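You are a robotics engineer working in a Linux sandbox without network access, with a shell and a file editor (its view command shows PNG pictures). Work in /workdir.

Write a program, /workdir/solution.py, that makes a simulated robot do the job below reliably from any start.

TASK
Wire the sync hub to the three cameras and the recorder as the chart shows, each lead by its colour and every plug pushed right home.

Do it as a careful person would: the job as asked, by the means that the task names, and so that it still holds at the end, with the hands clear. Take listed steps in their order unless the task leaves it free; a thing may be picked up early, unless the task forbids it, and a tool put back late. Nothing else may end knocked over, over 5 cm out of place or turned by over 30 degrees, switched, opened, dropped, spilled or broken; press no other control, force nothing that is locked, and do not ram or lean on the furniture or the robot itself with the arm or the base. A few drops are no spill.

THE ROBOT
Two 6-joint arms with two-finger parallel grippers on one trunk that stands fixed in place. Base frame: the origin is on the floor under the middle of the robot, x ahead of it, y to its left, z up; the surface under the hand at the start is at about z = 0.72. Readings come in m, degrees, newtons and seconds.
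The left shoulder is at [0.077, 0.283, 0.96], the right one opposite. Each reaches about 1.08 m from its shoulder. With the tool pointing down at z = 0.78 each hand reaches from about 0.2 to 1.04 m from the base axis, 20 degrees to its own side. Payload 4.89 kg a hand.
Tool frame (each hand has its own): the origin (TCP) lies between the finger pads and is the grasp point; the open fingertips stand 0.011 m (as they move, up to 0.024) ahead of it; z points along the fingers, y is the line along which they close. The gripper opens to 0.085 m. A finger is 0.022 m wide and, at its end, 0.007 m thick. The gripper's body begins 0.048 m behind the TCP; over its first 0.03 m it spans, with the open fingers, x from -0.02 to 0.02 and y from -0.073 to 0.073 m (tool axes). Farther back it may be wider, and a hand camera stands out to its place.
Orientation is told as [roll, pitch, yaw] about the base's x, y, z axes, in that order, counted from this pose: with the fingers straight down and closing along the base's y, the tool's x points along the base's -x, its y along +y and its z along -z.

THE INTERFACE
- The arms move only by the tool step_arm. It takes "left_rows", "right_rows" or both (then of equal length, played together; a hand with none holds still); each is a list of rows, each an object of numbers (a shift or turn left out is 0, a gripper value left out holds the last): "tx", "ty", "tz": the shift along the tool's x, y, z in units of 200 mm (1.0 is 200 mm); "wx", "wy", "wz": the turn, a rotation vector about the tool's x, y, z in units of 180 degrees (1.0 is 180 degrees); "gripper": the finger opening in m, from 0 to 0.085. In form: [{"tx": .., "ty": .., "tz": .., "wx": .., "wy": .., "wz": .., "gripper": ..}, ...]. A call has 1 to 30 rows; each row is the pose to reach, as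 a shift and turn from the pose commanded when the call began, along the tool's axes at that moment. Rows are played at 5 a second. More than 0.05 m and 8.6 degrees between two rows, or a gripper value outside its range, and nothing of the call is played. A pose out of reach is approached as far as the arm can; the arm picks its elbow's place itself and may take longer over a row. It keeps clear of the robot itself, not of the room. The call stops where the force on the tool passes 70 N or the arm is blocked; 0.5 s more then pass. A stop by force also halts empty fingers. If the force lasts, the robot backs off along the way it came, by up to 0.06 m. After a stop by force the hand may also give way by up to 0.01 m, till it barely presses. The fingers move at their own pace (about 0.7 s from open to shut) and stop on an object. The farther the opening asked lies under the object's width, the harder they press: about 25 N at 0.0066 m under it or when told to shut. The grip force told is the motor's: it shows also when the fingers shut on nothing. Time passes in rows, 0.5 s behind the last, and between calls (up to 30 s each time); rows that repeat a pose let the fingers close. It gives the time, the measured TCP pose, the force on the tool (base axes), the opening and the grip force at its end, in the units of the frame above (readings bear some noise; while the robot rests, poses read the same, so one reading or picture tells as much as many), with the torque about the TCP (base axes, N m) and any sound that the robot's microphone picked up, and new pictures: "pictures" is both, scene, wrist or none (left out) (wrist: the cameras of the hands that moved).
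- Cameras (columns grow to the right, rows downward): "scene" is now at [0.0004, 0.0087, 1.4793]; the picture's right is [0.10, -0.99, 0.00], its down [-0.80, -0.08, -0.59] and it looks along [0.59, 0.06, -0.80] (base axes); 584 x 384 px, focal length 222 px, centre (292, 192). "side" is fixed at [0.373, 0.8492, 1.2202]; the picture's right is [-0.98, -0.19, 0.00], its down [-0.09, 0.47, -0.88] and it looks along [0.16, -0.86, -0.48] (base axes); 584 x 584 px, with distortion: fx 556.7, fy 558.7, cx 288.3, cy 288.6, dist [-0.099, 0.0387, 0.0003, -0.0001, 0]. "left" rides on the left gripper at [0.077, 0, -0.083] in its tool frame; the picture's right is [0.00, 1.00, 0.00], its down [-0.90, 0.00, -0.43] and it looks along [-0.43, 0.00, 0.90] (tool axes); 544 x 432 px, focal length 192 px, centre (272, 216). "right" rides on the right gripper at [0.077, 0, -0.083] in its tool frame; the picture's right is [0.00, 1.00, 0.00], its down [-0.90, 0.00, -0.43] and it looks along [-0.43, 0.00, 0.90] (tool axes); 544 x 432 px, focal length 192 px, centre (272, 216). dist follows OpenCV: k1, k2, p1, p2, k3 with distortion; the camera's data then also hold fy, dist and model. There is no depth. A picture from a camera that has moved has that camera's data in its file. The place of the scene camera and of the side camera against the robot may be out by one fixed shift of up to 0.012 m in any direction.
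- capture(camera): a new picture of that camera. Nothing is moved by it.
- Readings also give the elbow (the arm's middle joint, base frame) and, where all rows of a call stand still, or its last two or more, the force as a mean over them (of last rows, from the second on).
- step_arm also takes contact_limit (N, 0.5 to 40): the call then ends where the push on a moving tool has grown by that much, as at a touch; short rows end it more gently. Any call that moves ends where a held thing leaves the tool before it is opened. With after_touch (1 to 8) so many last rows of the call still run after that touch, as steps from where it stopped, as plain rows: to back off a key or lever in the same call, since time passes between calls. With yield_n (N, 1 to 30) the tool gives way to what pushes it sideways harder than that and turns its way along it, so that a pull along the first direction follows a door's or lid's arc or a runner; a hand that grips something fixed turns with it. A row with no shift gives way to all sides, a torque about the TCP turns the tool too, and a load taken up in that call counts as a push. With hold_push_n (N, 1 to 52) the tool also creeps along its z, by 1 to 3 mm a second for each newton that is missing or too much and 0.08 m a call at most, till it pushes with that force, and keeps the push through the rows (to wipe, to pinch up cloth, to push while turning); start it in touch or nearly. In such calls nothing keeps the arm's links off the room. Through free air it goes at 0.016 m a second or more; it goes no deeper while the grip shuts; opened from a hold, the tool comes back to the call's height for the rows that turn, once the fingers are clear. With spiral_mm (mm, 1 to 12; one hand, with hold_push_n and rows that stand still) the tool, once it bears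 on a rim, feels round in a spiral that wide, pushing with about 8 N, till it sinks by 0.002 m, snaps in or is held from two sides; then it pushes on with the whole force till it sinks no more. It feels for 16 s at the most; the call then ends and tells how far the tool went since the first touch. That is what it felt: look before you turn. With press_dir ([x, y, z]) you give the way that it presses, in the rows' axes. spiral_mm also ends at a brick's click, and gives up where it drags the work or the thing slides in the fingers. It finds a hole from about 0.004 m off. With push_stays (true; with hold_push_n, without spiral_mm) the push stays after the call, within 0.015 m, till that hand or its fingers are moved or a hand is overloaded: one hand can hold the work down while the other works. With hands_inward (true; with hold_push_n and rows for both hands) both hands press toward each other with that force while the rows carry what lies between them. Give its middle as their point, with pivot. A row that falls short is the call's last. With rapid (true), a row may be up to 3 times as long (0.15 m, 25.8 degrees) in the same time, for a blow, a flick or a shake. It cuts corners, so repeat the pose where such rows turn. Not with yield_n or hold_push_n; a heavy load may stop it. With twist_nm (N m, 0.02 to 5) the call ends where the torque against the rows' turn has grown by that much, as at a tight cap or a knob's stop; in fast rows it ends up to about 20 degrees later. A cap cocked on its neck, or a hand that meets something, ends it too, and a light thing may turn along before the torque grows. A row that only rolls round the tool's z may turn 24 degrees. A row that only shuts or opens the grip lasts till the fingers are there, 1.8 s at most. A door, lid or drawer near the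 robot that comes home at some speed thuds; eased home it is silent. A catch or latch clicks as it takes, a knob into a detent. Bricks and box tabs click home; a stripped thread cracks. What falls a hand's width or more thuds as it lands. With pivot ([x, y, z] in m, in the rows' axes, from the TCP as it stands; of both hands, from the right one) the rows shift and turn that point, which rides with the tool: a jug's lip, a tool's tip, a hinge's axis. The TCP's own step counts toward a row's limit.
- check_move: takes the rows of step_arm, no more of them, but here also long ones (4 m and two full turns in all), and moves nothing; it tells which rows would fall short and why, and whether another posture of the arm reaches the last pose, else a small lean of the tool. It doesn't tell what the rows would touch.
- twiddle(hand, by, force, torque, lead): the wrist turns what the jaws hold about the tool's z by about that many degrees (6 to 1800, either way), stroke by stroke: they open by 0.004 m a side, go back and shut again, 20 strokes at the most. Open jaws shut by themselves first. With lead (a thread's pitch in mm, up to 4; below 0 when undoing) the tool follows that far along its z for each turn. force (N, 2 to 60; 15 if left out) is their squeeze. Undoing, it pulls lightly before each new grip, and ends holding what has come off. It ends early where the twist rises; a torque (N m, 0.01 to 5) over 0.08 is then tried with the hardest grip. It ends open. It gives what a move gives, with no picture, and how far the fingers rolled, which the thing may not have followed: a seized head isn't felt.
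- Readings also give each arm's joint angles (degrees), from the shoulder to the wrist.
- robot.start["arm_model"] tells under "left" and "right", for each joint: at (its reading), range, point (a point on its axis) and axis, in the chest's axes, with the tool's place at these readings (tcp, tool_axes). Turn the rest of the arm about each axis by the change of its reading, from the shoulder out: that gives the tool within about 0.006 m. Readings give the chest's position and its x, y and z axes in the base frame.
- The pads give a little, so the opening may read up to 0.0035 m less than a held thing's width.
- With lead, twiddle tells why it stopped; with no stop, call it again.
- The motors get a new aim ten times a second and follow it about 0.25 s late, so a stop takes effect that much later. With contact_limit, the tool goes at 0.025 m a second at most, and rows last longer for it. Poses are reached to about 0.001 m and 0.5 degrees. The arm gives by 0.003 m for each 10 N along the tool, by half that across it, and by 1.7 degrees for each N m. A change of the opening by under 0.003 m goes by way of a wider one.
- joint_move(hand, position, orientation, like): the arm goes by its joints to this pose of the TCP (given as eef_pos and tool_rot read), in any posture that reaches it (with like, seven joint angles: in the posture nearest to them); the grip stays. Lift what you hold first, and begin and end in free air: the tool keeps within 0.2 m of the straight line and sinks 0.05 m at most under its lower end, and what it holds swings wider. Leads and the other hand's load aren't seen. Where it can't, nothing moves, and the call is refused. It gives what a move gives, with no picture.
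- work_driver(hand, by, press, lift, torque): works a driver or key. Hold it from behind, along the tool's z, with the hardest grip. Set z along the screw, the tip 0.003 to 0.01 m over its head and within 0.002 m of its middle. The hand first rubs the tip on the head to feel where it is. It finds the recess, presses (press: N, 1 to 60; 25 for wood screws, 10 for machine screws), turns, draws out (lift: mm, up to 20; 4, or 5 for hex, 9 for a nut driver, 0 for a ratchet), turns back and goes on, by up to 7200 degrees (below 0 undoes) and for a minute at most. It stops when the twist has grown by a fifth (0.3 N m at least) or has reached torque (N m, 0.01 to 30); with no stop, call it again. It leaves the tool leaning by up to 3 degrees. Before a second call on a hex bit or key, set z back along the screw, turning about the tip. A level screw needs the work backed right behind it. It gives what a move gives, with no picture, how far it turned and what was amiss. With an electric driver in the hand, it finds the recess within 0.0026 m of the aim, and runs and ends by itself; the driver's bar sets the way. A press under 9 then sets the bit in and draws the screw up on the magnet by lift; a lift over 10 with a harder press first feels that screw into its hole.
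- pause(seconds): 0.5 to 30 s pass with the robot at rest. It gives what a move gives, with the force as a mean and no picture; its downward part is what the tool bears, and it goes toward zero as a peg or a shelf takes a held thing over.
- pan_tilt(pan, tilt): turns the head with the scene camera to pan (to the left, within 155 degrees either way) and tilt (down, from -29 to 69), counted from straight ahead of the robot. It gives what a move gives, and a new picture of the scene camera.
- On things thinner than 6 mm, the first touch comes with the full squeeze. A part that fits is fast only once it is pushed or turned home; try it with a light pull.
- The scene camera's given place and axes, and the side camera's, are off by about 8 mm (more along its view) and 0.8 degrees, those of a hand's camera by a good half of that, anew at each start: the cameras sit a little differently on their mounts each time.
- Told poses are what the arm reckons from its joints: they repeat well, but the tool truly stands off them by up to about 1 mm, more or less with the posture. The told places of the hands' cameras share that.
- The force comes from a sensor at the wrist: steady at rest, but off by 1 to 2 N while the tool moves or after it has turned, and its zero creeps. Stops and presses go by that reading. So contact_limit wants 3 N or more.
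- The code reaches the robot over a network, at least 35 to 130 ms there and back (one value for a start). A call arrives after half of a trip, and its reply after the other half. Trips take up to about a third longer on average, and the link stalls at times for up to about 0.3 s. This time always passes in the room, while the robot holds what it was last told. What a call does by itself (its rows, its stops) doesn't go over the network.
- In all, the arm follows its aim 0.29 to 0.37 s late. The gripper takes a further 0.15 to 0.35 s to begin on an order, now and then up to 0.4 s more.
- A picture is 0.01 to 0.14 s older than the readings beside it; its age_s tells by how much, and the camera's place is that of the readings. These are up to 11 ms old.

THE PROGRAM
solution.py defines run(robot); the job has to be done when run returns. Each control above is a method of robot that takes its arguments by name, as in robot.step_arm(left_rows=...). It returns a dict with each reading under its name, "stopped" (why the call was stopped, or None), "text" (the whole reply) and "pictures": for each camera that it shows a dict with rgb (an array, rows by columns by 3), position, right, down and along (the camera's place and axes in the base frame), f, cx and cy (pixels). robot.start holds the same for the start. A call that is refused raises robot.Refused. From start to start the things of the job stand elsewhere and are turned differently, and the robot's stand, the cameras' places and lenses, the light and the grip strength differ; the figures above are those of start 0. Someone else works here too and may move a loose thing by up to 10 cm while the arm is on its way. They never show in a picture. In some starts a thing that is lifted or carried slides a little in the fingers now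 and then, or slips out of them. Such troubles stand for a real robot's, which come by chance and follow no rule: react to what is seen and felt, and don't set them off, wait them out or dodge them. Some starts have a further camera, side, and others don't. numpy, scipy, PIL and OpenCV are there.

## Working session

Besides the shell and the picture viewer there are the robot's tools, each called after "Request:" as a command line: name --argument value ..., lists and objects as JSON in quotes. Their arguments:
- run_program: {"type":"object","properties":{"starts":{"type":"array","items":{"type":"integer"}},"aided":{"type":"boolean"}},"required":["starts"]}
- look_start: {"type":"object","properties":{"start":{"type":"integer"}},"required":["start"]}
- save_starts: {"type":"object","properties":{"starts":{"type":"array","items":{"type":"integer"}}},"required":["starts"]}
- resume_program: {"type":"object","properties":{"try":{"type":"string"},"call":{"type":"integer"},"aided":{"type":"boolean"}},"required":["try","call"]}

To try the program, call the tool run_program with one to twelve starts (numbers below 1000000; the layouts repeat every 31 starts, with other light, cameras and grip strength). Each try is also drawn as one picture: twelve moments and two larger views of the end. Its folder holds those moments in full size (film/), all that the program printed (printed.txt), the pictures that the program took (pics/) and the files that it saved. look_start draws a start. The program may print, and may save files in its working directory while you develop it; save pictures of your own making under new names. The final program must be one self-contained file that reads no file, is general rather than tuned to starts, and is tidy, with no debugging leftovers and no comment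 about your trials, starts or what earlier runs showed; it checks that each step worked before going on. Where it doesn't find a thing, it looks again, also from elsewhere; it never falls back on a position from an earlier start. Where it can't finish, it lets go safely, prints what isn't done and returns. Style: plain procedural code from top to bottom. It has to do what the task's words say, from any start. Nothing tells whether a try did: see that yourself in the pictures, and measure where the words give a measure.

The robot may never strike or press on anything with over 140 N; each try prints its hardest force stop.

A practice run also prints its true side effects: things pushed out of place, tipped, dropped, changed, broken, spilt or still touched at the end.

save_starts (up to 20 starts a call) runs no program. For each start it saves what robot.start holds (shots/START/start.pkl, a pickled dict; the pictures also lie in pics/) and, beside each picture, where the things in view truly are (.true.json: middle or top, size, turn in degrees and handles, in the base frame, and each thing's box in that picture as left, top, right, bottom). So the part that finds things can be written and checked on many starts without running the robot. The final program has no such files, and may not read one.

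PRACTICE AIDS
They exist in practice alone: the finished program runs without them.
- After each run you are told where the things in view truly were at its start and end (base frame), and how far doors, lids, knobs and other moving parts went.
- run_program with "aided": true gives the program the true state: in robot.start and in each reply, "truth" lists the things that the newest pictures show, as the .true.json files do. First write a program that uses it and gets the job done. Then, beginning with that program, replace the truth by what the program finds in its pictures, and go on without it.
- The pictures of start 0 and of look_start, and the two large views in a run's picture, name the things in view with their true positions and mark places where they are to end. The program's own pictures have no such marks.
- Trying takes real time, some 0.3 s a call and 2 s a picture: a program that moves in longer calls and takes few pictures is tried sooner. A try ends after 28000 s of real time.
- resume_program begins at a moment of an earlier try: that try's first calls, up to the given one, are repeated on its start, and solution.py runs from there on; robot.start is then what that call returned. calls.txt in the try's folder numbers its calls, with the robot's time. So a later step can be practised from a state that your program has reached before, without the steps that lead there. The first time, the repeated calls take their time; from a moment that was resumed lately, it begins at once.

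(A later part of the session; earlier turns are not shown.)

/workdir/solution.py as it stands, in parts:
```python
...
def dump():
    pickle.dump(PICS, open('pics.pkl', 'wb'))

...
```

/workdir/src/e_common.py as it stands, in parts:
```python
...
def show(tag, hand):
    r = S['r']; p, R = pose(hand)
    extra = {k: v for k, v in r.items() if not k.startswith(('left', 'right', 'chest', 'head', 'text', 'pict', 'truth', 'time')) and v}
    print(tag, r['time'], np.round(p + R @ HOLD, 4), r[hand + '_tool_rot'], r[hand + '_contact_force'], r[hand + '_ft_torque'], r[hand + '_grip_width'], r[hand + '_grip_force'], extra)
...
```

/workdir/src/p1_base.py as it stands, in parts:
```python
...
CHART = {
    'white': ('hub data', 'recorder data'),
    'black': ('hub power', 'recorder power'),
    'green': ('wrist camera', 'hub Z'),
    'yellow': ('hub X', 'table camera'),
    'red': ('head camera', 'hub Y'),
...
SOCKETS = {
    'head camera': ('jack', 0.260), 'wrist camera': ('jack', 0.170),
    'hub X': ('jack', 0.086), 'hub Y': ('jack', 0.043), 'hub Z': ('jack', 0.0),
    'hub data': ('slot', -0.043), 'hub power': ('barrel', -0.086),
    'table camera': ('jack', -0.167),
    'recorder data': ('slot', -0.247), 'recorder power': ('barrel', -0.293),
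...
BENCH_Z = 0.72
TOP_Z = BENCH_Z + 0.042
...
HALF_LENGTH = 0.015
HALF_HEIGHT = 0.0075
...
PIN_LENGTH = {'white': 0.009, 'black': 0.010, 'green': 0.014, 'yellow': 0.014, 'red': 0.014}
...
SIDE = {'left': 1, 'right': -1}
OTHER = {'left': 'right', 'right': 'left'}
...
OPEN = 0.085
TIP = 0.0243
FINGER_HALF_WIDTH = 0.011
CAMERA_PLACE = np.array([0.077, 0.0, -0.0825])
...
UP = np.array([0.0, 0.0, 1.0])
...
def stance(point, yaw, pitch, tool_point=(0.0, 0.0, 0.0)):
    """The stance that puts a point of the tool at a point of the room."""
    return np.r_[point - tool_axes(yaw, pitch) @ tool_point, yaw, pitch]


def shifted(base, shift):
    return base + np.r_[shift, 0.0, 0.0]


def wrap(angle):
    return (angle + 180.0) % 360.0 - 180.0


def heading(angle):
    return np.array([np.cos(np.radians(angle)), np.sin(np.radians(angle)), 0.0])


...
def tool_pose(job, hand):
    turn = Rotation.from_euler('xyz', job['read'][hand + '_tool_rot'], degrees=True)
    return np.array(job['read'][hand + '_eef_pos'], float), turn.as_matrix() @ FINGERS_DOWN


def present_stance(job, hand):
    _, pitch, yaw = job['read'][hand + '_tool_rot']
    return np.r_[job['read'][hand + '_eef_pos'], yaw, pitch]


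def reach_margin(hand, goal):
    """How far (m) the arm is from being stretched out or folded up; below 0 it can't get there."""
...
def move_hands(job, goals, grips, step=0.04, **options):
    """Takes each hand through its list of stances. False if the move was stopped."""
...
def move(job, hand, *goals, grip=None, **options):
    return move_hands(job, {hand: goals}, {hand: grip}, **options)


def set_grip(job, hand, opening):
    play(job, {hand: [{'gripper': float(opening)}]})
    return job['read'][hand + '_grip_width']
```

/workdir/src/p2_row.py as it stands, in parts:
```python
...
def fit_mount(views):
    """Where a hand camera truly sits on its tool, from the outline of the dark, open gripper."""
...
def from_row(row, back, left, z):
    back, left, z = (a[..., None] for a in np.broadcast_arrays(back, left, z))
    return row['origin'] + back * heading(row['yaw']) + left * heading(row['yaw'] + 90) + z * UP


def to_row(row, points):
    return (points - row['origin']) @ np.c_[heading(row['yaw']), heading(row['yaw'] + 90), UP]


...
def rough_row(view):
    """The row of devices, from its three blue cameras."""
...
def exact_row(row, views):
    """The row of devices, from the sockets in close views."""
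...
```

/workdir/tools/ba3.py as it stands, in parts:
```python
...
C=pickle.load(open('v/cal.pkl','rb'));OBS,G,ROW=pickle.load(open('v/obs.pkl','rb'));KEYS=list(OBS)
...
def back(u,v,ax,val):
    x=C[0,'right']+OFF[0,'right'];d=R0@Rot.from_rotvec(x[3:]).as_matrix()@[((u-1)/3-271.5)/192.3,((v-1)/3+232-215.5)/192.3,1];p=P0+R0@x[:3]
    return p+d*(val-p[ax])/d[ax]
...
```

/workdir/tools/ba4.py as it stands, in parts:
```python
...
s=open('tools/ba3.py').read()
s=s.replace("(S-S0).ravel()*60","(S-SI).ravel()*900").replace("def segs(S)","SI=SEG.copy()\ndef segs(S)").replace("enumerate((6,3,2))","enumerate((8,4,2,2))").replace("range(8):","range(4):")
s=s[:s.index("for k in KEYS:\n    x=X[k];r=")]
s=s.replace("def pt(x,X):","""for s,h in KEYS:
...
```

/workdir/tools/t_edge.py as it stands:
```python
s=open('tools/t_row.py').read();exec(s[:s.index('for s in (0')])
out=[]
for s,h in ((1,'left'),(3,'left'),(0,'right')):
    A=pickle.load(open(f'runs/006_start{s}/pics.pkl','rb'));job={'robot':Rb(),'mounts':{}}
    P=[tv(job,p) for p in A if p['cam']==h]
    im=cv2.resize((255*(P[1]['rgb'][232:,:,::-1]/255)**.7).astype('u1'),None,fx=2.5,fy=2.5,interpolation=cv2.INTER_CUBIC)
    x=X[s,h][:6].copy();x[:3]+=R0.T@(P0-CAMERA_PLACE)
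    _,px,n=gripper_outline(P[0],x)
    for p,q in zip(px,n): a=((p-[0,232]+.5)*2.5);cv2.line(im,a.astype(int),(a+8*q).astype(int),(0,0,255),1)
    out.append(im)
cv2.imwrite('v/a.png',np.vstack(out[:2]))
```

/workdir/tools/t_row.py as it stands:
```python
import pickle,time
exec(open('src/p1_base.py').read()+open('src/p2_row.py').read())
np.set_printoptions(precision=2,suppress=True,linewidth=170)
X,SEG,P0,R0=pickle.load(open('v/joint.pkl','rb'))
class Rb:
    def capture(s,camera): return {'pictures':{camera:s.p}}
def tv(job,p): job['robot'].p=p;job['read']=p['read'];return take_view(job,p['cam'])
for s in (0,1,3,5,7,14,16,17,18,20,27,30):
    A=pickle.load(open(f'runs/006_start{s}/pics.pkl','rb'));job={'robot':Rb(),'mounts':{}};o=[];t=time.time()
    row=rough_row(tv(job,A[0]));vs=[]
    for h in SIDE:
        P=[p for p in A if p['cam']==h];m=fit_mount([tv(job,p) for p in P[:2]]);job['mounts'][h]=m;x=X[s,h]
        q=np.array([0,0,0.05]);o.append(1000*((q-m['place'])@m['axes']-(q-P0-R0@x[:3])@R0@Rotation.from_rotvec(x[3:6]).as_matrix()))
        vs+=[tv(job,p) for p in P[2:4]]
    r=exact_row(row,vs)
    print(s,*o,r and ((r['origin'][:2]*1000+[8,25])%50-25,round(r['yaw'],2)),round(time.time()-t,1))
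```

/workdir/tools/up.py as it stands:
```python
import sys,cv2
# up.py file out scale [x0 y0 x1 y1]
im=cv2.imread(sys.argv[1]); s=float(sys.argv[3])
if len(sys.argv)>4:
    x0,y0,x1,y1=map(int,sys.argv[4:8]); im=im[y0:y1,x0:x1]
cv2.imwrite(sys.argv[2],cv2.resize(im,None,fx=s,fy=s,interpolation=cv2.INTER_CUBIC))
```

View /workdir/v/a.png

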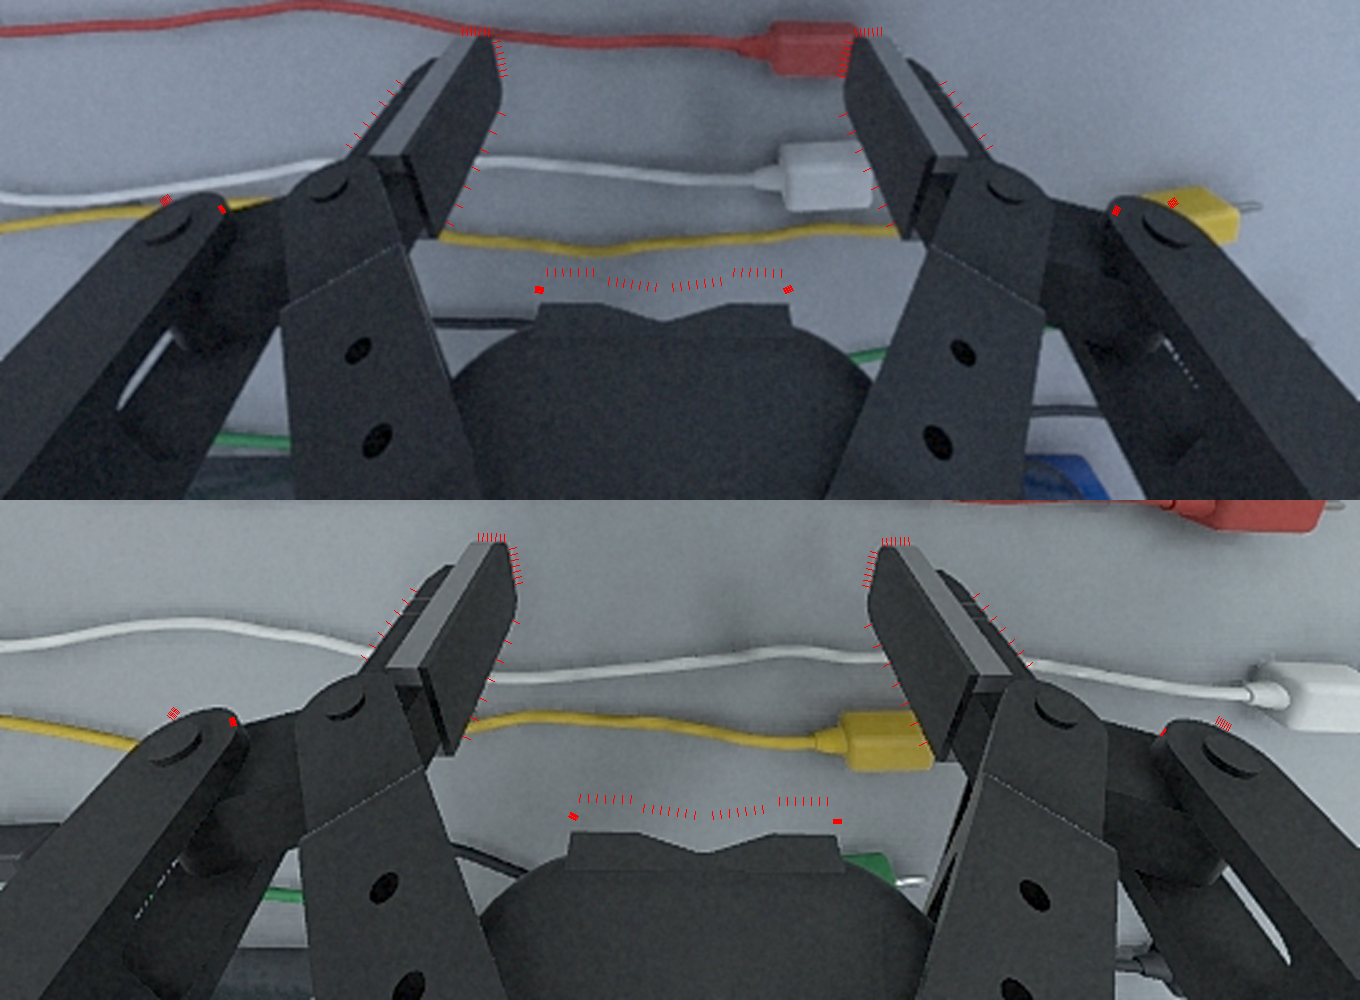

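```bash
cd /workdir; python3 - <<'E'
s=open('tools/ba4.py').read()
s=s.replace('"SI=SEG.copy()\\ndef segs(S)"','''"""XJ=pickle.load(open('v/joint.pkl','rb'))[0]
def tri(*o):
    A=0;b=0
    for k,sc,(u,v) in zip(((0,'right'),(14,'right'),(1,'left'),(3,'left')),(3,3,2.5,2.5),o):
        x=XJ[k];d=R0@Rot.from_rotvec(x[3:6]).as_matrix()@[((u+.5)/sc-272)/192.3,((v+.5)/sc+16)/192.3,1];d/=np.linalg.norm(d);Q=np.eye(3)-np.outer(d,d);A=A+Q;b=b+Q@(P0+R0@x[:3])
    return np.linalg.solve(A,b)
c1=tri((1007,498),(902,474),(787,304),(838,335));c2=tri((834,528),(725,503),(664,321),(704,353));c3=tri((921,498),(817,474),(725,304),(772,334));c4=tri((1013,531),(907,507),(790,324),(841,355))
print(c1*1000,c2*1000,c3*1000,c4*1000)
mid=lambda a,b:[.88*a+.12*b,.12*a+.88*b]
for k in KEYS: C[k]=XJ[k][:6]
SEG[3]=mid(c3,c1);SEG[4]=mid(c2,c3);SEG[5]=[c1+[0.002,0,0],c1+[0.009,0,0]]
SEG[6]=[back(1530,376,0,.0135),back(1625,464,0,.0135)];SEG[7]=[back(1362,325,0,.007),back(1420,339,0,.007)]
SI=SEG.copy()
def segs(S)"""''').replace("exec(s)","s=s.replace('X[k]=r.x','X[k]=XJ[k]')\nexec(s)")
open('tools/ba4.py','w').write(s)
E
python3 tools/ba4.py; python3 tools/t_row.py;python3 tools/t_edge.py; python3 tools/up.py v/a.png v/a.png 0.7
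```

```text
[ 10.48  15.39 -47.63] [ 10.41  -0.06 -49.56] [ 10.27   7.77 -47.53] [  9.52  15.51 -49.39]
[[  9.81  43.26  10.24   9.37  49.31  11.12]
 [ -3.67  42.83  11.77   6.05  42.84  11.79]
 [-10.96  43.03 -21.73 -10.98  43.05   7.36]
 [ 10.29   8.68 -47.56  10.25  14.48 -47.55]
 [ 10.3    0.92 -49.46  10.18   6.84 -47.81]
 [ 12.5   15.38 -47.24  19.44  15.63 -48.08]
 [ 12.7   73.96 -39.52  12.88  73.01 -46.54]
 [  7.13  62.37 -30.44   7.13  67.53 -32.32]
 [  7.86  55.7   -4.14   7.56  56.06 -20.39]] [[  -0.16   -0.07   -0.11   -0.02    0.      0.02   -0.07    0.02    0.06   -0.06]
 [ 259.96  169.93   85.9    42.93    0.    -43.    -85.89 -166.85 -246.8  -292.79]] 0.762
0.07 [1.02 0.38] 0.12 [0.47 0.95] 0.05 [-0.11  0.08] 0.09 [-1.39 -0.19] 0.1 [ 0.3 -0. ] 0.07 [ 0.05 -0.41] 0.11 [-0.31  0.21] 0.08 [-0.61  0.56] 0.09 [0.03 0.18] 0.12 [-0.02 -0.13] 0.09 [-0.49  0.2 ] 0.13 [-0.14 -0.14] 0.07 [-1.18 -0.48] 0.07 [-1.09 -0.15] 0.05 [ 1.1  -0.15] 0.09 [-0.28 -0.37] 0.09 [-0.73 -0.22] 0.11 [-0.48 -0.03] 0.09 [-0.17 -0.12] 0.06 [-0.16 -0.28] 0.11 [ 0.22 -0.52] 0.08 [-0.57  0.34] 0.1 [-0.55  0.21] 0.1 [-0.7   0.57] 0 [0.06 0.07 0.05] [-0.05  0.05  0.04] (array([0.54, 0.83]), np.float64(-0.03)) 0.9
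1 [0.08 0.07 0.07] [-0.05  0.28  0.14] (array([-1.3, -0.1]), np.float64(-0.17)) 0.9
3 [-0.01  0.05  0.02] [ 0.01 -0.   -0.  ] (array([ 0.04, -0.2 ]), np.float64(-0.01)) 0.9
5 [ 0.09 -0.04  0.03] [0.02 0.1  0.04] (array([-0.69,  0.32]), np.float64(-0.03)) 0.9
7 [-0.23 -0.09 -0.03] [-0.01  0.1   0.01] (array([0.07, 0.48]), np.float64(-0.03)) 0.9
14 [0.09 0.01 0.03] [-0.01  0.01  0.04] (array([-0.31,  0.03]), np.float64(0.07)) 0.9
16 [-0.06  0.05  0.1 ] [0.02 0.05 0.  ] (array([-1.35, -0.15]), np.float64(0.02)) 0.9
17 [-0.08 -0.05  0.06] [-0.05 -0.01 -0.03] (array([ 0.49, -0.13]), np.float64(-0.2)) 0.9
18 [-0.03  0.2   0.1 ] [-0.03 -0.06  0.01] (array([-0.75,  0.18]), np.float64(0.12)) 0.9
20 [0.   0.19 0.09] [-0.03  0.24  0.1 ] (array([-0.55, -0.16]), np.float64(-0.01)) 0.9
27 [0.03 0.05 0.12] [-0.05 -0.02  0.02] (array([-0.33,  0.15]), np.float64(-0.09)) 0.9
30 [ 0.1  -0.17  0.01] [ 0.04  0.05 -0.01] (array([-0.86,  0.25]), np.float64(-0.01)) 1.0
```

View /workdir/v/a.png

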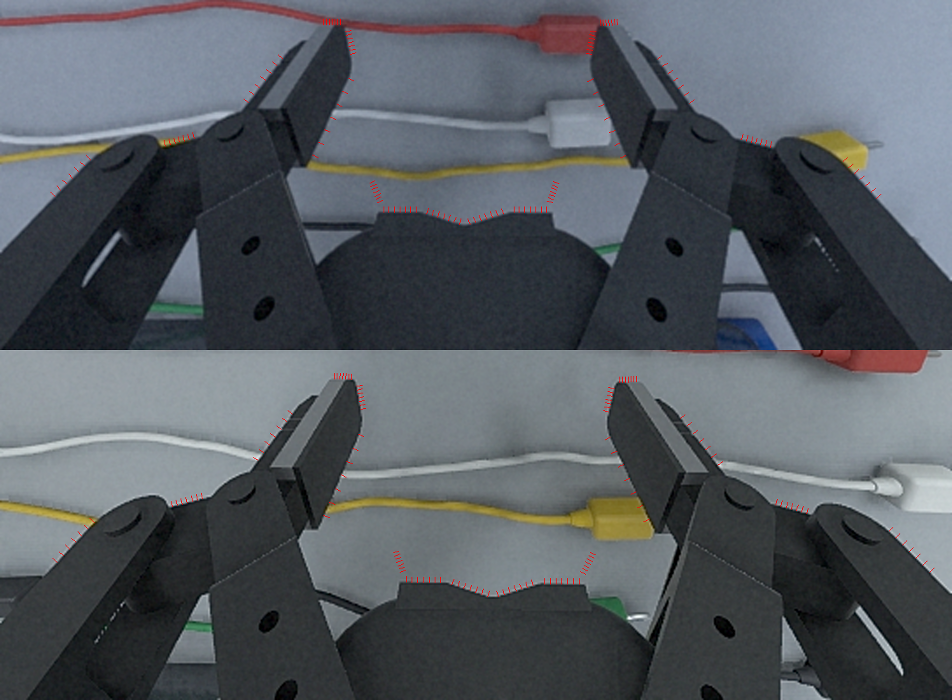

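```bash
cd /workdir; sed -i '/\[\[12.5, 15.4/d' src/p2_row.py; python3 tools/t_row.py | tail -2; df -h . | tail -1
cat > src/dev.py <<'E'


# ======== dev only
import pickle as _pickle, sys as _sys, time as _time, traceback as _tb
_V = []
_LOG = open('log.txt', 'w')
_N = [0]
def log(*a):
    print(*[np.round(x, 4).tolist() if isinstance(x, (np.ndarray, float)) else x for x in a], file=_LOG, flush=True)
def _who():
    f = _sys._getframe(2); n = []
    while f and f.f_code.co_name not in ('run', '_run'):
        if f.f_code.co_name not in ('move', 'move_hands', 'w', '<listcomp>', '<dictcomp>'): n.append(f.f_code.co_name)
        f = f.f_back
    return '<'.join(n[:2])
_take_view, _play, _run = take_view, play, run
class _Robot:
    def __init__(s, r): s.r = r; s.truth = None
    def __getattr__(s, k):
        a = getattr(s.r, k)
        if k in ('start', 'Refused'): return a
        def call(**kw):
            _N[0] += 1
            r = a(**kw)
            if k == 'capture': s.truth = r.get('truth')
            return r
        return call
def take_view(job, camera):
    v = _take_view(job, camera)
    v['truth'] = job['robot'].truth; v['n'] = len(_V)
    _V.append(dict({k: x for k, x in v.items() if k != 'rgb'}, tag=_who(), call=_N[0], row=job.get('row'), now=job.get('now'), plugged=dict(job.get('plugged', {})),
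                   read={k: x for k, x in job['read'].items() if k not in ('pictures', 'arm_model', 'text', 'truth')}))
    log('  #%d view %d' % (_N[0], len(_V) - 1), camera, _V[-1]['tag'])
    return v
def play(job, rows, **o):
    ok = _play(job, rows, **o); r = job['read']
    log('  #%d t%.0f %s' % (_N[0], r['time'], _who()), *['%s %s %s F%s w%.1f' % (h[0], (np.array(r[h + '_eef_pos']) * 1000).round(1).tolist(), r[h + '_tool_rot'], r[h + '_contact_force'], r[h + '_grip_width'] * 1000) for h in rows],
        'HEARD ' + str(r['heard']) if r.get('heard') else '', 'STOP ' + r['stopped'][11:90] if r['stopped'] else '')
    return ok
def run(robot):
    t = _time.process_time()
    try:
        _run(_Robot(robot))
    except Exception:
        log(_tb.format_exc()); raise
    finally:
        _pickle.dump(_V, open('views.pkl', 'wb')); log('cpu', _time.process_time() - t)
E
cat > src/proto.py <<'E'
LEAN = 55.0
PIN_WAY = np.array([np.cos(np.radians(LEAN)), 0.0, np.sin(np.radians(LEAN))])
TOP_WAY = np.array([np.sin(np.radians(LEAN)), 0.0, -np.cos(np.radians(LEAN))])
CORNER = np.array([-FINGER_HALF_WIDTH, 0.0, TIP])

def park_stance(job, hand):
    return stance(from_row(job['row'], -0.28, 0.55 * SIDE[hand], 1.05), job['row']['yaw'], 0)

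def camera_stance(job, back, left, z, yaw, pitch):
    return stance(from_row(job['row'], back, left, z), job['row']['yaw'] + yaw, pitch, CAMERA_PLACE)

def watch(job):
    move_hands(job, {h: [stance(from_row(job['row'], -0.17, 0.2 * SIDE[h], 1.0), job['row']['yaw'], 0)] for h in SIDE}, dict.fromkeys(SIDE, OPEN))
    return [take_view(job, h) for h in SIDE]

def find_devices(job):
    move_hands(job, {'left': [np.array([0.42, 0.6, 1.05, 0, 0])], 'right': [np.array([0.35, -0.75, 1.05, 0, 0])]}, {})
    job['row'] = rough_row(take_view(job, 'scene'))
    first = watch(job)
    move_hands(job, {h: [camera_stance(job, -0.30, 0.2 * SIDE[h], 0.89, 0, 10)] for h in SIDE}, {})
    for h, v in zip(SIDE, first):
        job['mounts'][h] = fit_mount([v, take_view(job, h)])
    views = []
    for lefts in ((0.26, -0.08), (0.10, -0.24)):
        move_hands(job, {h: [camera_stance(job, -0.10, l, 0.89, 0, -15)] for h, l in zip(SIDE, lefts)}, {})
        views += [take_view(job, h) for h in SIDE]
    job['row'] = exact_row(job['row'], views)
    log('row', job['row'])

def true_plugs(views, colour):
    out = {}
    for v in views:
        for t in v['truth']:
            if t['name'] == colour + ' plug':
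                d = heading(t['yaw'] + 90)
                c = np.array(t['centre']) - d * (PIN_LENGTH[colour] - 0.010) / 2
                if all(np.linalg.norm(c - o['centre']) > 0.02 for o in out.values()):
                    out[len(out)] = dict(centre=c, angle=wrap(t['yaw'] + 90), tilt=t['tilt'], zz=t['foot_top_z'])
    return list(out.values())

def held(job, hand, colour):
    v = take_view(job, hand); p, R = tool_pose(job, hand)
    for t in v['truth']:
        if t['name'] == colour + ' plug' and np.linalg.norm(t['centre'] - p) < 0.06:
            q = R.T @ (t['centre'] - p) - job['hold']
            log('  in hand: pin %.1f y %.1f top %.1f' % (q @ PIN_WAY * 1000 - (PIN_LENGTH[colour] - 0.010) * 500, q[1] * 1000, q @ TOP_WAY * 1000), t['yaw'], t['tilt'])

def one(job, colour):
    row = job['row']
    plugs = [p for p in true_plugs(watch(job), colour) if p['tilt'] > 20]
    take_view(job, 'side')
    free = [s for s in CHART[colour] if s not in job['plugged']]
    S = lambda s: from_row(row, 0.0, SOCKETS[s][1], TOP_Z)
    log(colour, [(to_row(row, p['centre']).round(3).tolist(), p['angle'], p['tilt'], p['zz']) for p in plugs])
    if len(plugs) != len(free): return False
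    if len(free) == 2:
        plugs.sort(key=lambda p: -p['centre'][1])
        i = int(np.linalg.norm(S(free[1]) - plugs[0]['centre']) > np.linalg.norm(S(free[0]) - plugs[1]['centre']))
    else:
        i = 0
    plug, socket = plugs[i], free[i]
    job['now'] = (colour, socket)
    hold = job['hold'] = CORNER + 0.004 * TOP_WAY + 0.001 * PIN_WAY
    yaw = wrap(plug['angle'] + 180)
    best = []
    for hand in SIDE:
        for lean in ((90, -90) if colour == 'white' else (0, 20, -20)):
            m = min(reach_margin(hand, stance(plug['centre'], yaw, LEAN, hold)), reach_margin(hand, stance(S(socket) + 0.015 * UP, row['yaw'] + lean, LEAN - 90, hold)))
            best.append((min(m, 0.04) * 10 + m - abs(lean - yaw) * 0.002 * (colour == 'white') - abs(lean) * 0.005, hand, lean))
    _, hand, lean = max(best)
    log('->', socket, hand, lean)
    look = stance(plug['centre'] + 0.18 * UP, yaw, 25, CAMERA_PLACE)
    move_hands(job, {hand: [shifted(look, 0.1 * UP), look], OTHER[hand]: [park_stance(job, OTHER[hand])]}, {})
    near = lambda v: min(true_plugs([v], colour), key=lambda p: np.linalg.norm(p['centre'] - plug['centre']))
    plug = near(take_view(job, hand)); yaw = wrap(plug['angle'] + 180)
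    u = to_row(row, plug['centre'])
    if u[0] > -0.095 and -0.36 < u[1] < 0.36:
        log('  relocate')
        s = stance(np.r_[plug['centre'][:2], BENCH_Z + 0.005], yaw, 0, [0, 0, TIP])
        move(job, hand, shifted(s, 0.06 * UP), grip=0.023)
        move(job, hand, s, contact_limit=8, step=0.005)
        set_grip(job, hand, 0)
        d = (-0.12 - u[0]) * heading(row['yaw'])
        move(job, hand, shifted(s, 0.015 * UP), shifted(s, d + 0.015 * UP), shifted(s, d), step=0.015)
        set_grip(job, hand, 0.03)
        move(job, hand, shifted(s, d + 0.06 * UP))
        plug = near(take_view(job, hand)); yaw = wrap(plug['angle'] + 180)
    s = stance(np.r_[plug['centre'][:2], BENCH_Z + HALF_HEIGHT], yaw, LEAN, hold)
    move(job, hand, shifted(s, 0.035 * UP), grip=0.045)
    plug = near(take_view(job, hand)); yaw = wrap(plug['angle'] + 180)
    log('  grasp', to_row(row, plug['centre']), plug['angle'], plug['tilt'], plug['zz'])
    s = stance(np.r_[plug['centre'][:2], BENCH_Z + HALF_HEIGHT], yaw, LEAN, hold)
    move(job, hand, shifted(s, 0.02 * UP), grip=0.03)
    move(job, hand, s, step=0.006, contact_limit=8)
    w = set_grip(job, hand, 0)
    if colour == 'white' and w < 0.017: lean = 0
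    held(job, hand, colour)
    goal = stance(S(socket) + (HALF_LENGTH + PIN_LENGTH[colour]) * UP, row['yaw'] + lean, LEAN - 90, hold)
    front = -heading(row['yaw'])
    move(job, hand, shifted(s, 0.08 * UP - 0.03 * heading(plug['angle'])), shifted(goal, 0.12 * front + 0.05 * UP))
    held(job, hand, colour)
    move(job, hand, shifted(goal, 0.05 * front + 0.015 * UP), shifted(goal, 0.008 * UP), step=0.02)
    held(job, hand, colour); take_view(job, 'side')
    if job['read'][hand + '_grip_width'] > 0.01:
        job['heard'] = ''
        move(job, hand, shifted(goal, 0.004 * UP), shifted(goal, -0.008 * UP), step=0.003, contact_limit=4)
        play(job, {hand: [{'tx': 0.0}] * 3}, hold_push_n=20, spiral_mm=5, press_dir=PIN_WAY.tolist())
        p, R = tool_pose(job, hand)
        log('  RESULT', colour, socket, job['heard'], 1000 * (p + R @ hold - S(socket)))
        if 'snap' in job['heard']: job['plugged'][socket] = colour
    set_grip(job, hand, 0.03)
    take_view(job, hand)
    s = present_stance(job, hand); back = -heading(s[3])
    move(job, hand, shifted(s, 0.03 * back + 0.02 * UP), shifted(s, 0.06 * back + 0.10 * front + 0.05 * UP), step=0.02)
    return True

def run(robot):
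    job = {'robot': robot, 'read': robot.start, 'heard': '', 'mounts': {}, 'plugged': {}}
    find_devices(job)
    for colour in CHART:
        for _ in range(3):
            if all(s in job['plugged'] for s in CHART[colour]) or not one(job, colour): break
    watch(job); take_view(job, 'side'); take_view(job, 'scene')
    print(len(job['plugged']), 'plugged')
E
cat > tools/lib.py <<'E'
import pickle,glob,cv2,numpy as np,os
def load(run,rgb=True):
    run=run if os.path.isdir(run) else '/workdir/runs/'+run
    V=pickle.load(open(run+'/views.pkl','rb'))
    F=sorted([f for f in glob.glob(run+'/pics/*.png') if not os.path.basename(f).startswith('000_')],key=lambda f:int(os.path.basename(f).split('_')[0]))
    assert len(F)==len(V),(len(F),len(V))
    for v,f in zip(V,F):
        v['file']=f
        if rgb: pic(v)
    return V
def pic(v):
    if 'rgb' not in v: v['rgb']=np.ascontiguousarray(cv2.imread(v['file'])[:,:,::-1])
    return v
E
cat > tools/show.py <<'E'
# show.py run cols scale sel...   (sel: view index, or cam name, or tag substring) -> v/a.png
import sys;sys.path.insert(0,'/workdir/tools')
from lib import *
ims=[];cols=int(sys.argv[2]);s=float(sys.argv[3])
for run in sys.argv[1].split(','):
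  V=load(run,False)
  for a in sys.argv[4:]:
    for i in ([int(a)%len(V)] if a.lstrip('-').isdigit() else [i for i,v in enumerate(V) if v['camera']==a or a in v['tag']]):
        v=pic(V[i]);im=v['rgb'][:,:,::-1]
        if v['camera'] in('left','right'): im=im[::-1,::-1]
        elif v.get('row'):
            d=(v['row']['origin']+[-0.1,0,0.8]-v['place'])@v['axes'];u=(d[:2]/d[2]*v['f']+v['centre']).astype(int);w=int(0.36*v['f']/d[2]);h=w*432//544
            im=cv2.getRectSubPix(np.ascontiguousarray(im),(2*w,2*h),(float(u[0]),float(u[1])))
        im=cv2.resize(np.ascontiguousarray(im),(int(544*s),int(432*s)),interpolation=cv2.INTER_CUBIC if 544*s>=im.shape[1] else cv2.INTER_AREA)
        cv2.putText(im,f"{run.split('start')[-1]}:{i} {v['camera'][0]} {v['tag'][:22]}",(3,14),0,0.45,(0,255,255),1); ims.append(im)
while len(ims)%cols: ims.append(ims[0]*0)
cv2.imwrite('/workdir/v/a.png',np.vstack([np.hstack(ims[i:i+cols]) for i in range(0,len(ims),cols)]))
E
cat src/p1_base.py src/p2_row.py src/proto.py src/dev.py > solution.py
```

```text
27 [0.03 0.05 0.12] [-0.02 -0.02  0.02] (array([-0.32,  0.09]), np.float64(-0.09)) 0.9
30 [ 0.09 -0.17  0.02] [ 0.04  0.05 -0.01] (array([-0.87,  0.26]), np.float64(-0.01)) 0.9
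/dev/vda        252G  1.9G   80G   3% /
```

Request:
run_program --starts '[5,12,21,16]' --aided true

```text
start 5: the program ran to its end; ended at 378 s after 253 calls; force stops 0; side effects: none; picture: runs/007_start5/film.png
truly, at the start (base frame, m): red sync lead middle [0.462, -0.004, 0.723]; red plug middle [0.434, 0.244, 0.727], turned 7.0 degrees; red plug middle [0.498, -0.25, 0.727], turned -166.0 degrees; white sync lead middle [0.49, 0.089, 0.723]; white plug middle [0.486, 0.336, 0.727], turned 1.0 degrees; white plug middle [0.495, -0.156, 0.727], turned 179.0 degrees; yellow sync lead middle [0.544, -0.012, 0.723]; yellow plug middle [0.556, 0.237, 0.727], turned -2.0 degrees; yellow plug middle [0.535, -0.261, 0.727], turned 178.0 degrees; black sync lead middle [0.607, 0.135, 0.723]; black plug middle [0.598, 0.381, 0.727], turned 2.0 degrees; black plug middle [0.616, -0.112, 0.727], turned -178.0 degrees; green sync lead middle [0.631, 0.03, 0.723]; green plug middle [0.616, 0.279, 0.727], turned 3.0 degrees; green plug middle [0.644, -0.219, 0.727], turned -177.0 degrees; round bubble level middle [0.525, 0.447, 0.729], turned 0.0 degrees
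truly, at the end (base frame, m): red sync lead middle [0.725, 0.161, 0.813]; red plug middle [0.717, 0.31, 0.775], turned 89.0 degrees; red plug middle [0.717, 0.093, 0.775], turned 90.0 degrees; white sync lead middle [0.616, -0.014, 0.772]; white plug middle [0.718, 0.007, 0.778], turned -2.0 degrees; white plug middle [0.663, -0.062, 0.736], turned -147.0 degrees; yellow sync lead middle [0.693, -0.007, 0.776]; yellow plug middle [0.717, 0.136, 0.775], turned 90.0 degrees; yellow plug middle [0.717, -0.117, 0.775], turned 89.0 degrees; black sync lead middle [0.707, -0.121, 0.776]; black plug middle [0.716, -0.036, 0.778], turned 89.0 degrees; black plug middle [0.716, -0.243, 0.778], turned 92.0 degrees; green sync lead middle [0.793, 0.123, 0.851]; green plug middle [0.717, 0.22, 0.775], turned 90.0 degrees; green plug middle [0.717, 0.05, 0.775], turned 88.0 degrees; round bubble level middle [0.525, 0.447, 0.729], turned 0.0 degrees
10 plugged

start 12: the program ran to its end; ended at 377 s after 270 calls; force stops 0; side effects: none; picture: runs/007_start12/film.png
truly, at the start (base frame, m): red sync lead middle [0.495, 0.069, 0.723]; red plug middle [0.469, 0.317, 0.727], turned 6.0 degrees; red plug middle [0.521, -0.179, 0.727], turned -174.0 degrees; white sync lead middle [0.578, -0.002, 0.723]; white plug middle [0.582, 0.244, 0.727], turned -1.0 degrees; white plug middle [0.576, -0.248, 0.727], turned 179.0 degrees; yellow sync lead middle [0.602, -0.085, 0.723]; yellow plug middle [0.6, 0.164, 0.727], turned 1.0 degrees; yellow plug middle [0.605, -0.334, 0.727], turned -179.0 degrees; black sync lead middle [0.624, 0.061, 0.723]; black plug middle [0.626, 0.308, 0.727], turned -2.0 degrees; black plug middle [0.623, -0.186, 0.727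], turned 180.0 degrees; green sync lead middle [0.656, -0.022, 0.723]; green plug middle [0.649, 0.227, 0.727], turned -2.0 degrees; green plug middle [0.684, -0.269, 0.727], turned -172.0 degrees; round bubble level middle [0.575, 0.397, 0.729], turned 0.0 degrees
truly, at the end (base frame, m): red sync lead middle [0.765, 0.104, 0.804]; red plug middle [0.767, 0.26, 0.775], turned 89.0 degrees; red plug middle [0.766, 0.043, 0.78], turned 90.0 degrees; white sync lead middle [0.763, -0.049, 0.819]; white plug middle [0.777, 0.057, 0.772], turned 107.0 degrees; white plug middle [0.767, -0.247, 0.778], turned -180.0 degrees; yellow sync lead middle [0.72, -0.092, 0.772]; yellow plug middle [0.767, 0.086, 0.779], turned 87.0 degrees; yellow plug middle [0.621, -0.307, 0.727], turned 155.0 degrees; black sync lead middle [0.804, -0.157, 0.804]; black plug middle [0.767, -0.086, 0.777], turned 89.0 degrees; black plug middle [0.766, -0.293, 0.777], turned 90.0 degrees; green sync lead middle [0.816, 0.036, 0.807]; green plug middle [0.767, 0.17, 0.775], turned 89.0 degrees; green plug middle [0.767, 0.0, 0.775], turned 89.0 degrees; round bubble level middle [0.575, 0.397, 0.729], turned 0.0 degrees
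6 plugged

start 21: the program ran to its end; ended at 458 s after 307 calls; force stops 0; side effects: none; picture: runs/007_start21/film.png
truly, at the start (base frame, m): red sync lead middle [0.468, 0.018, 0.723]; red plug middle [0.454, 0.267, 0.727], turned 3.0 degrees; red plug middle [0.482, -0.23, 0.727], turned -177.0 degrees; white sync lead middle [0.588, 0.049, 0.723]; white plug middle [0.613, 0.294, 0.727], turned -5.0 degrees; white plug middle [0.567, -0.196, 0.727], turned 175.0 degrees; yellow sync lead middle [0.61, -0.048, 0.723]; yellow plug middle [0.617, 0.201, 0.727], turned -1.0 degrees; yellow plug middle [0.611, -0.298, 0.727], turned -179.0 degrees; black sync lead middle [0.65, 0.099, 0.723]; black plug middle [0.679, 0.344, 0.727], turned -7.0 degrees; black plug middle [0.621, -0.146, 0.727], turned 173.0 degrees; green sync lead middle [0.714, 0.102, 0.723]; green plug middle [0.724, 0.352, 0.727], turned -4.0 degrees; green plug middle [0.711, -0.146, 0.727], turned 179.0 degrees; yellow pattern block middle [0.511, 0.397, 0.732], turned -86.0 degrees
truly, at the end (base frame, m): red sync lead middle [0.78, 0.116, 0.801]; red plug middle [0.767, 0.26, 0.775], turned 91.0 degrees; red plug middle [0.767, 0.043, 0.775], turned 89.0 degrees; white sync lead middle [0.687, -0.118, 0.766]; white plug middle [0.767, -0.05, 0.77], turned -143.0 degrees; white plug middle [0.767, -0.247, 0.778], turned -179.0 degrees; yellow sync lead middle [0.836, -0.044, 0.851]; yellow plug middle [0.767, 0.086, 0.775], turned 90.0 degrees; yellow plug middle [0.767, -0.167, 0.775], turned 89.0 degrees; black sync lead middle [0.844, -0.186, 0.855]; black plug middle [0.768, -0.087, 0.779], turned 91.0 degrees; black plug middle [0.766, -0.293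, 0.778], turned 86.0 degrees; green sync lead middle [0.714, 0.102, 0.723]; green plug middle [0.724, 0.352, 0.727], turned -4.0 degrees; green plug middle [0.711, -0.146, 0.727], turned 179.0 degrees; round bubble level middle [0.575, 0.397, 0.729], turned 0.0 degrees
7 plugged

start 16: the program ran to its end; ended at 384 s after 278 calls; force stops 0; side effects: none; picture: runs/007_start16/film.png
truly, at the start (base frame, m): red sync lead middle [0.592, -0.429, 0.723]; red plug middle [0.547, -0.184, 0.727], turned 10.0 degrees; red plug middle [0.637, -0.674, 0.727], turned -170.0 degrees; white sync lead middle [0.669, -0.291, 0.723]; white plug middle [0.704, -0.046, 0.727], turned -8.0 degrees; white plug middle [0.635, -0.535, 0.727], turned 172.0 degrees; yellow sync lead middle [0.741, -0.429, 0.723]; yellow plug middle [0.724, -0.181, 0.727], turned 4.0 degrees; yellow plug middle [0.759, -0.678, 0.727], turned -176.0 degrees; black sync lead middle [0.778, -0.251, 0.723]; black plug middle [0.79, -0.008, 0.727], turned 4.0 degrees; black plug middle [0.758, -0.494, 0.727], turned 176.0 degrees; green sync lead middle [0.801, -0.34, 0.724]; green plug middle [0.75, -0.104, 0.728], turned 25.0 degrees; green plug middle [0.782, -0.585, 0.727], turned 174.0 degrees; yellow pattern block middle [0.611, 0.097, 0.732], turned -86.0 degrees
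truly, at the end (base frame, m): red sync lead middle [0.874, -0.186, 0.812]; red plug middle [0.867, -0.04, 0.775], turned 89.0 degrees; red plug middle [0.867, -0.257, 0.775], turned 89.0 degrees; white sync lead middle [0.838, -0.487, 0.779]; white plug middle [0.869, -0.344, 0.78], turned 0.0 degrees; white plug middle [0.762, -0.561, 0.727], turned -119.0 degrees; yellow sync lead middle [0.853, -0.362, 0.785]; yellow plug middle [0.867, -0.214, 0.775], turned 90.0 degrees; yellow plug middle [0.867, -0.467, 0.775], turned 89.0 degrees; black sync lead middle [0.865, -0.453, 0.792]; black plug middle [0.866, -0.386, 0.777], turned 91.0 degrees; black plug middle [0.866, -0.593, 0.778], turned 89.0 degrees; green sync lead middle [0.853, -0.3, 0.781]; green plug middle [0.867, -0.13, 0.775], turned 89.0 degrees; green plug middle [0.806, -0.523, 0.727], turned 176.0 degrees; round bubble level middle [0.675, 0.097, 0.729], turned 0.0 degrees
9 plugged
```

```bash
cd /workdir; for d in runs/007_*; do echo $d; grep -v '^  #' $d/log.txt | grep -v 'in hand' | cut -c1-170 | grep -E 'RESULT|Error|reloc|cpu'; done
```

```text
runs/007_start12
  RESULT white recorder data   snap [0.135, 0.1479, 14.7729]
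  RESULT black recorder power   snap [-0.3038, 0.8066, 15.147]
  RESULT black hub power   snap [-0.1169, 1.043, 17.7402]
  RESULT green wrist camera   snap [-0.9156, -1.0409, 15.3445]
  relocate
  RESULT green hub Z   snap [-0.3987, 0.9829, 13.5402]
  RESULT yellow hub X    [-1.3484, 2.4077, 16.697]
  RESULT red head camera   snap [-0.4726, -0.9723, 14.7422]
  RESULT red hub Y    [-2.8939, -1.5923, 21.0514]
cpu 2.9988
runs/007_start16
  RESULT white recorder data   snap [1.2667, -1.3384, 13.8764]
  RESULT white hub data   snap [1.6682, 1.4214, 14.2409]
  RESULT black recorder power   snap [-0.3712, 0.6562, 15.3891]
  relocate
  RESULT black hub power   snap [-1.7873, 0.1402, 14.8193]
  RESULT green wrist camera   snap [0.3007, -0.2049, 13.9377]
  relocate
  relocate
  RESULT yellow hub X   snap [-0.0223, 0.0114, 14.5732]
  RESULT yellow table camera   snap [2.7814, 0.4049, 13.1742]
  RESULT red head camera   snap [0.8997, -0.1839, 14.3392]
  RESULT red hub Y   snap [-0.2864, 0.3218, 13.9405]
cpu 2.9695
runs/007_start21
  RESULT white recorder data   snap [0.2355, 0.9745, 12.4063]
  RESULT white hub data    [-0.308, -5.6193, 15.6039]
  relocate
  RESULT white hub data    [6.4346, -0.523, 22.2968]
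  RESULT black recorder power   snap [-1.0603, 0.2782, 15.3507]
  RESULT black hub power   snap [-0.3553, 0.028, 14.2163]
  relocate
  relocate
  relocate
  RESULT yellow hub X   snap [0.8325, -0.5396, 14.8471]
  RESULT yellow table camera   snap [-0.8569, 0.2245, 14.1831]
  RESULT red head camera   snap [0.048, -0.5934, 14.6226]
  RESULT red hub Y   snap [0.66, -0.6549, 15.072]
cpu 3.1928
runs/007_start5
  RESULT white recorder data   snap [0.4232, 0.0214, 14.1741]
  RESULT white hub data   snap [0.6222, 0.8484, 15.0387]
  RESULT black recorder power   snap [-1.7028, 0.1368, 14.9316]
  RESULT black hub power   snap [-1.138, 0.3944, 14.6847]
  relocate
  RESULT green wrist camera   snap [-0.1831, -0.4103, 15.7813]
  relocate
  RESULT green hub Z   snap [-0.4858, -0.1351, 14.3763]
  RESULT yellow hub X   snap [-0.2878, -0.1975, 14.4849]
  RESULT yellow table camera   snap [-0.6288, 0.2783, 13.7402]
  RESULT red head camera   snap [-1.1391, -0.5111, 15.448]
  RESULT red hub Y   snap [0.1127, -0.1073, 15.8091]
cpu 2.87
```

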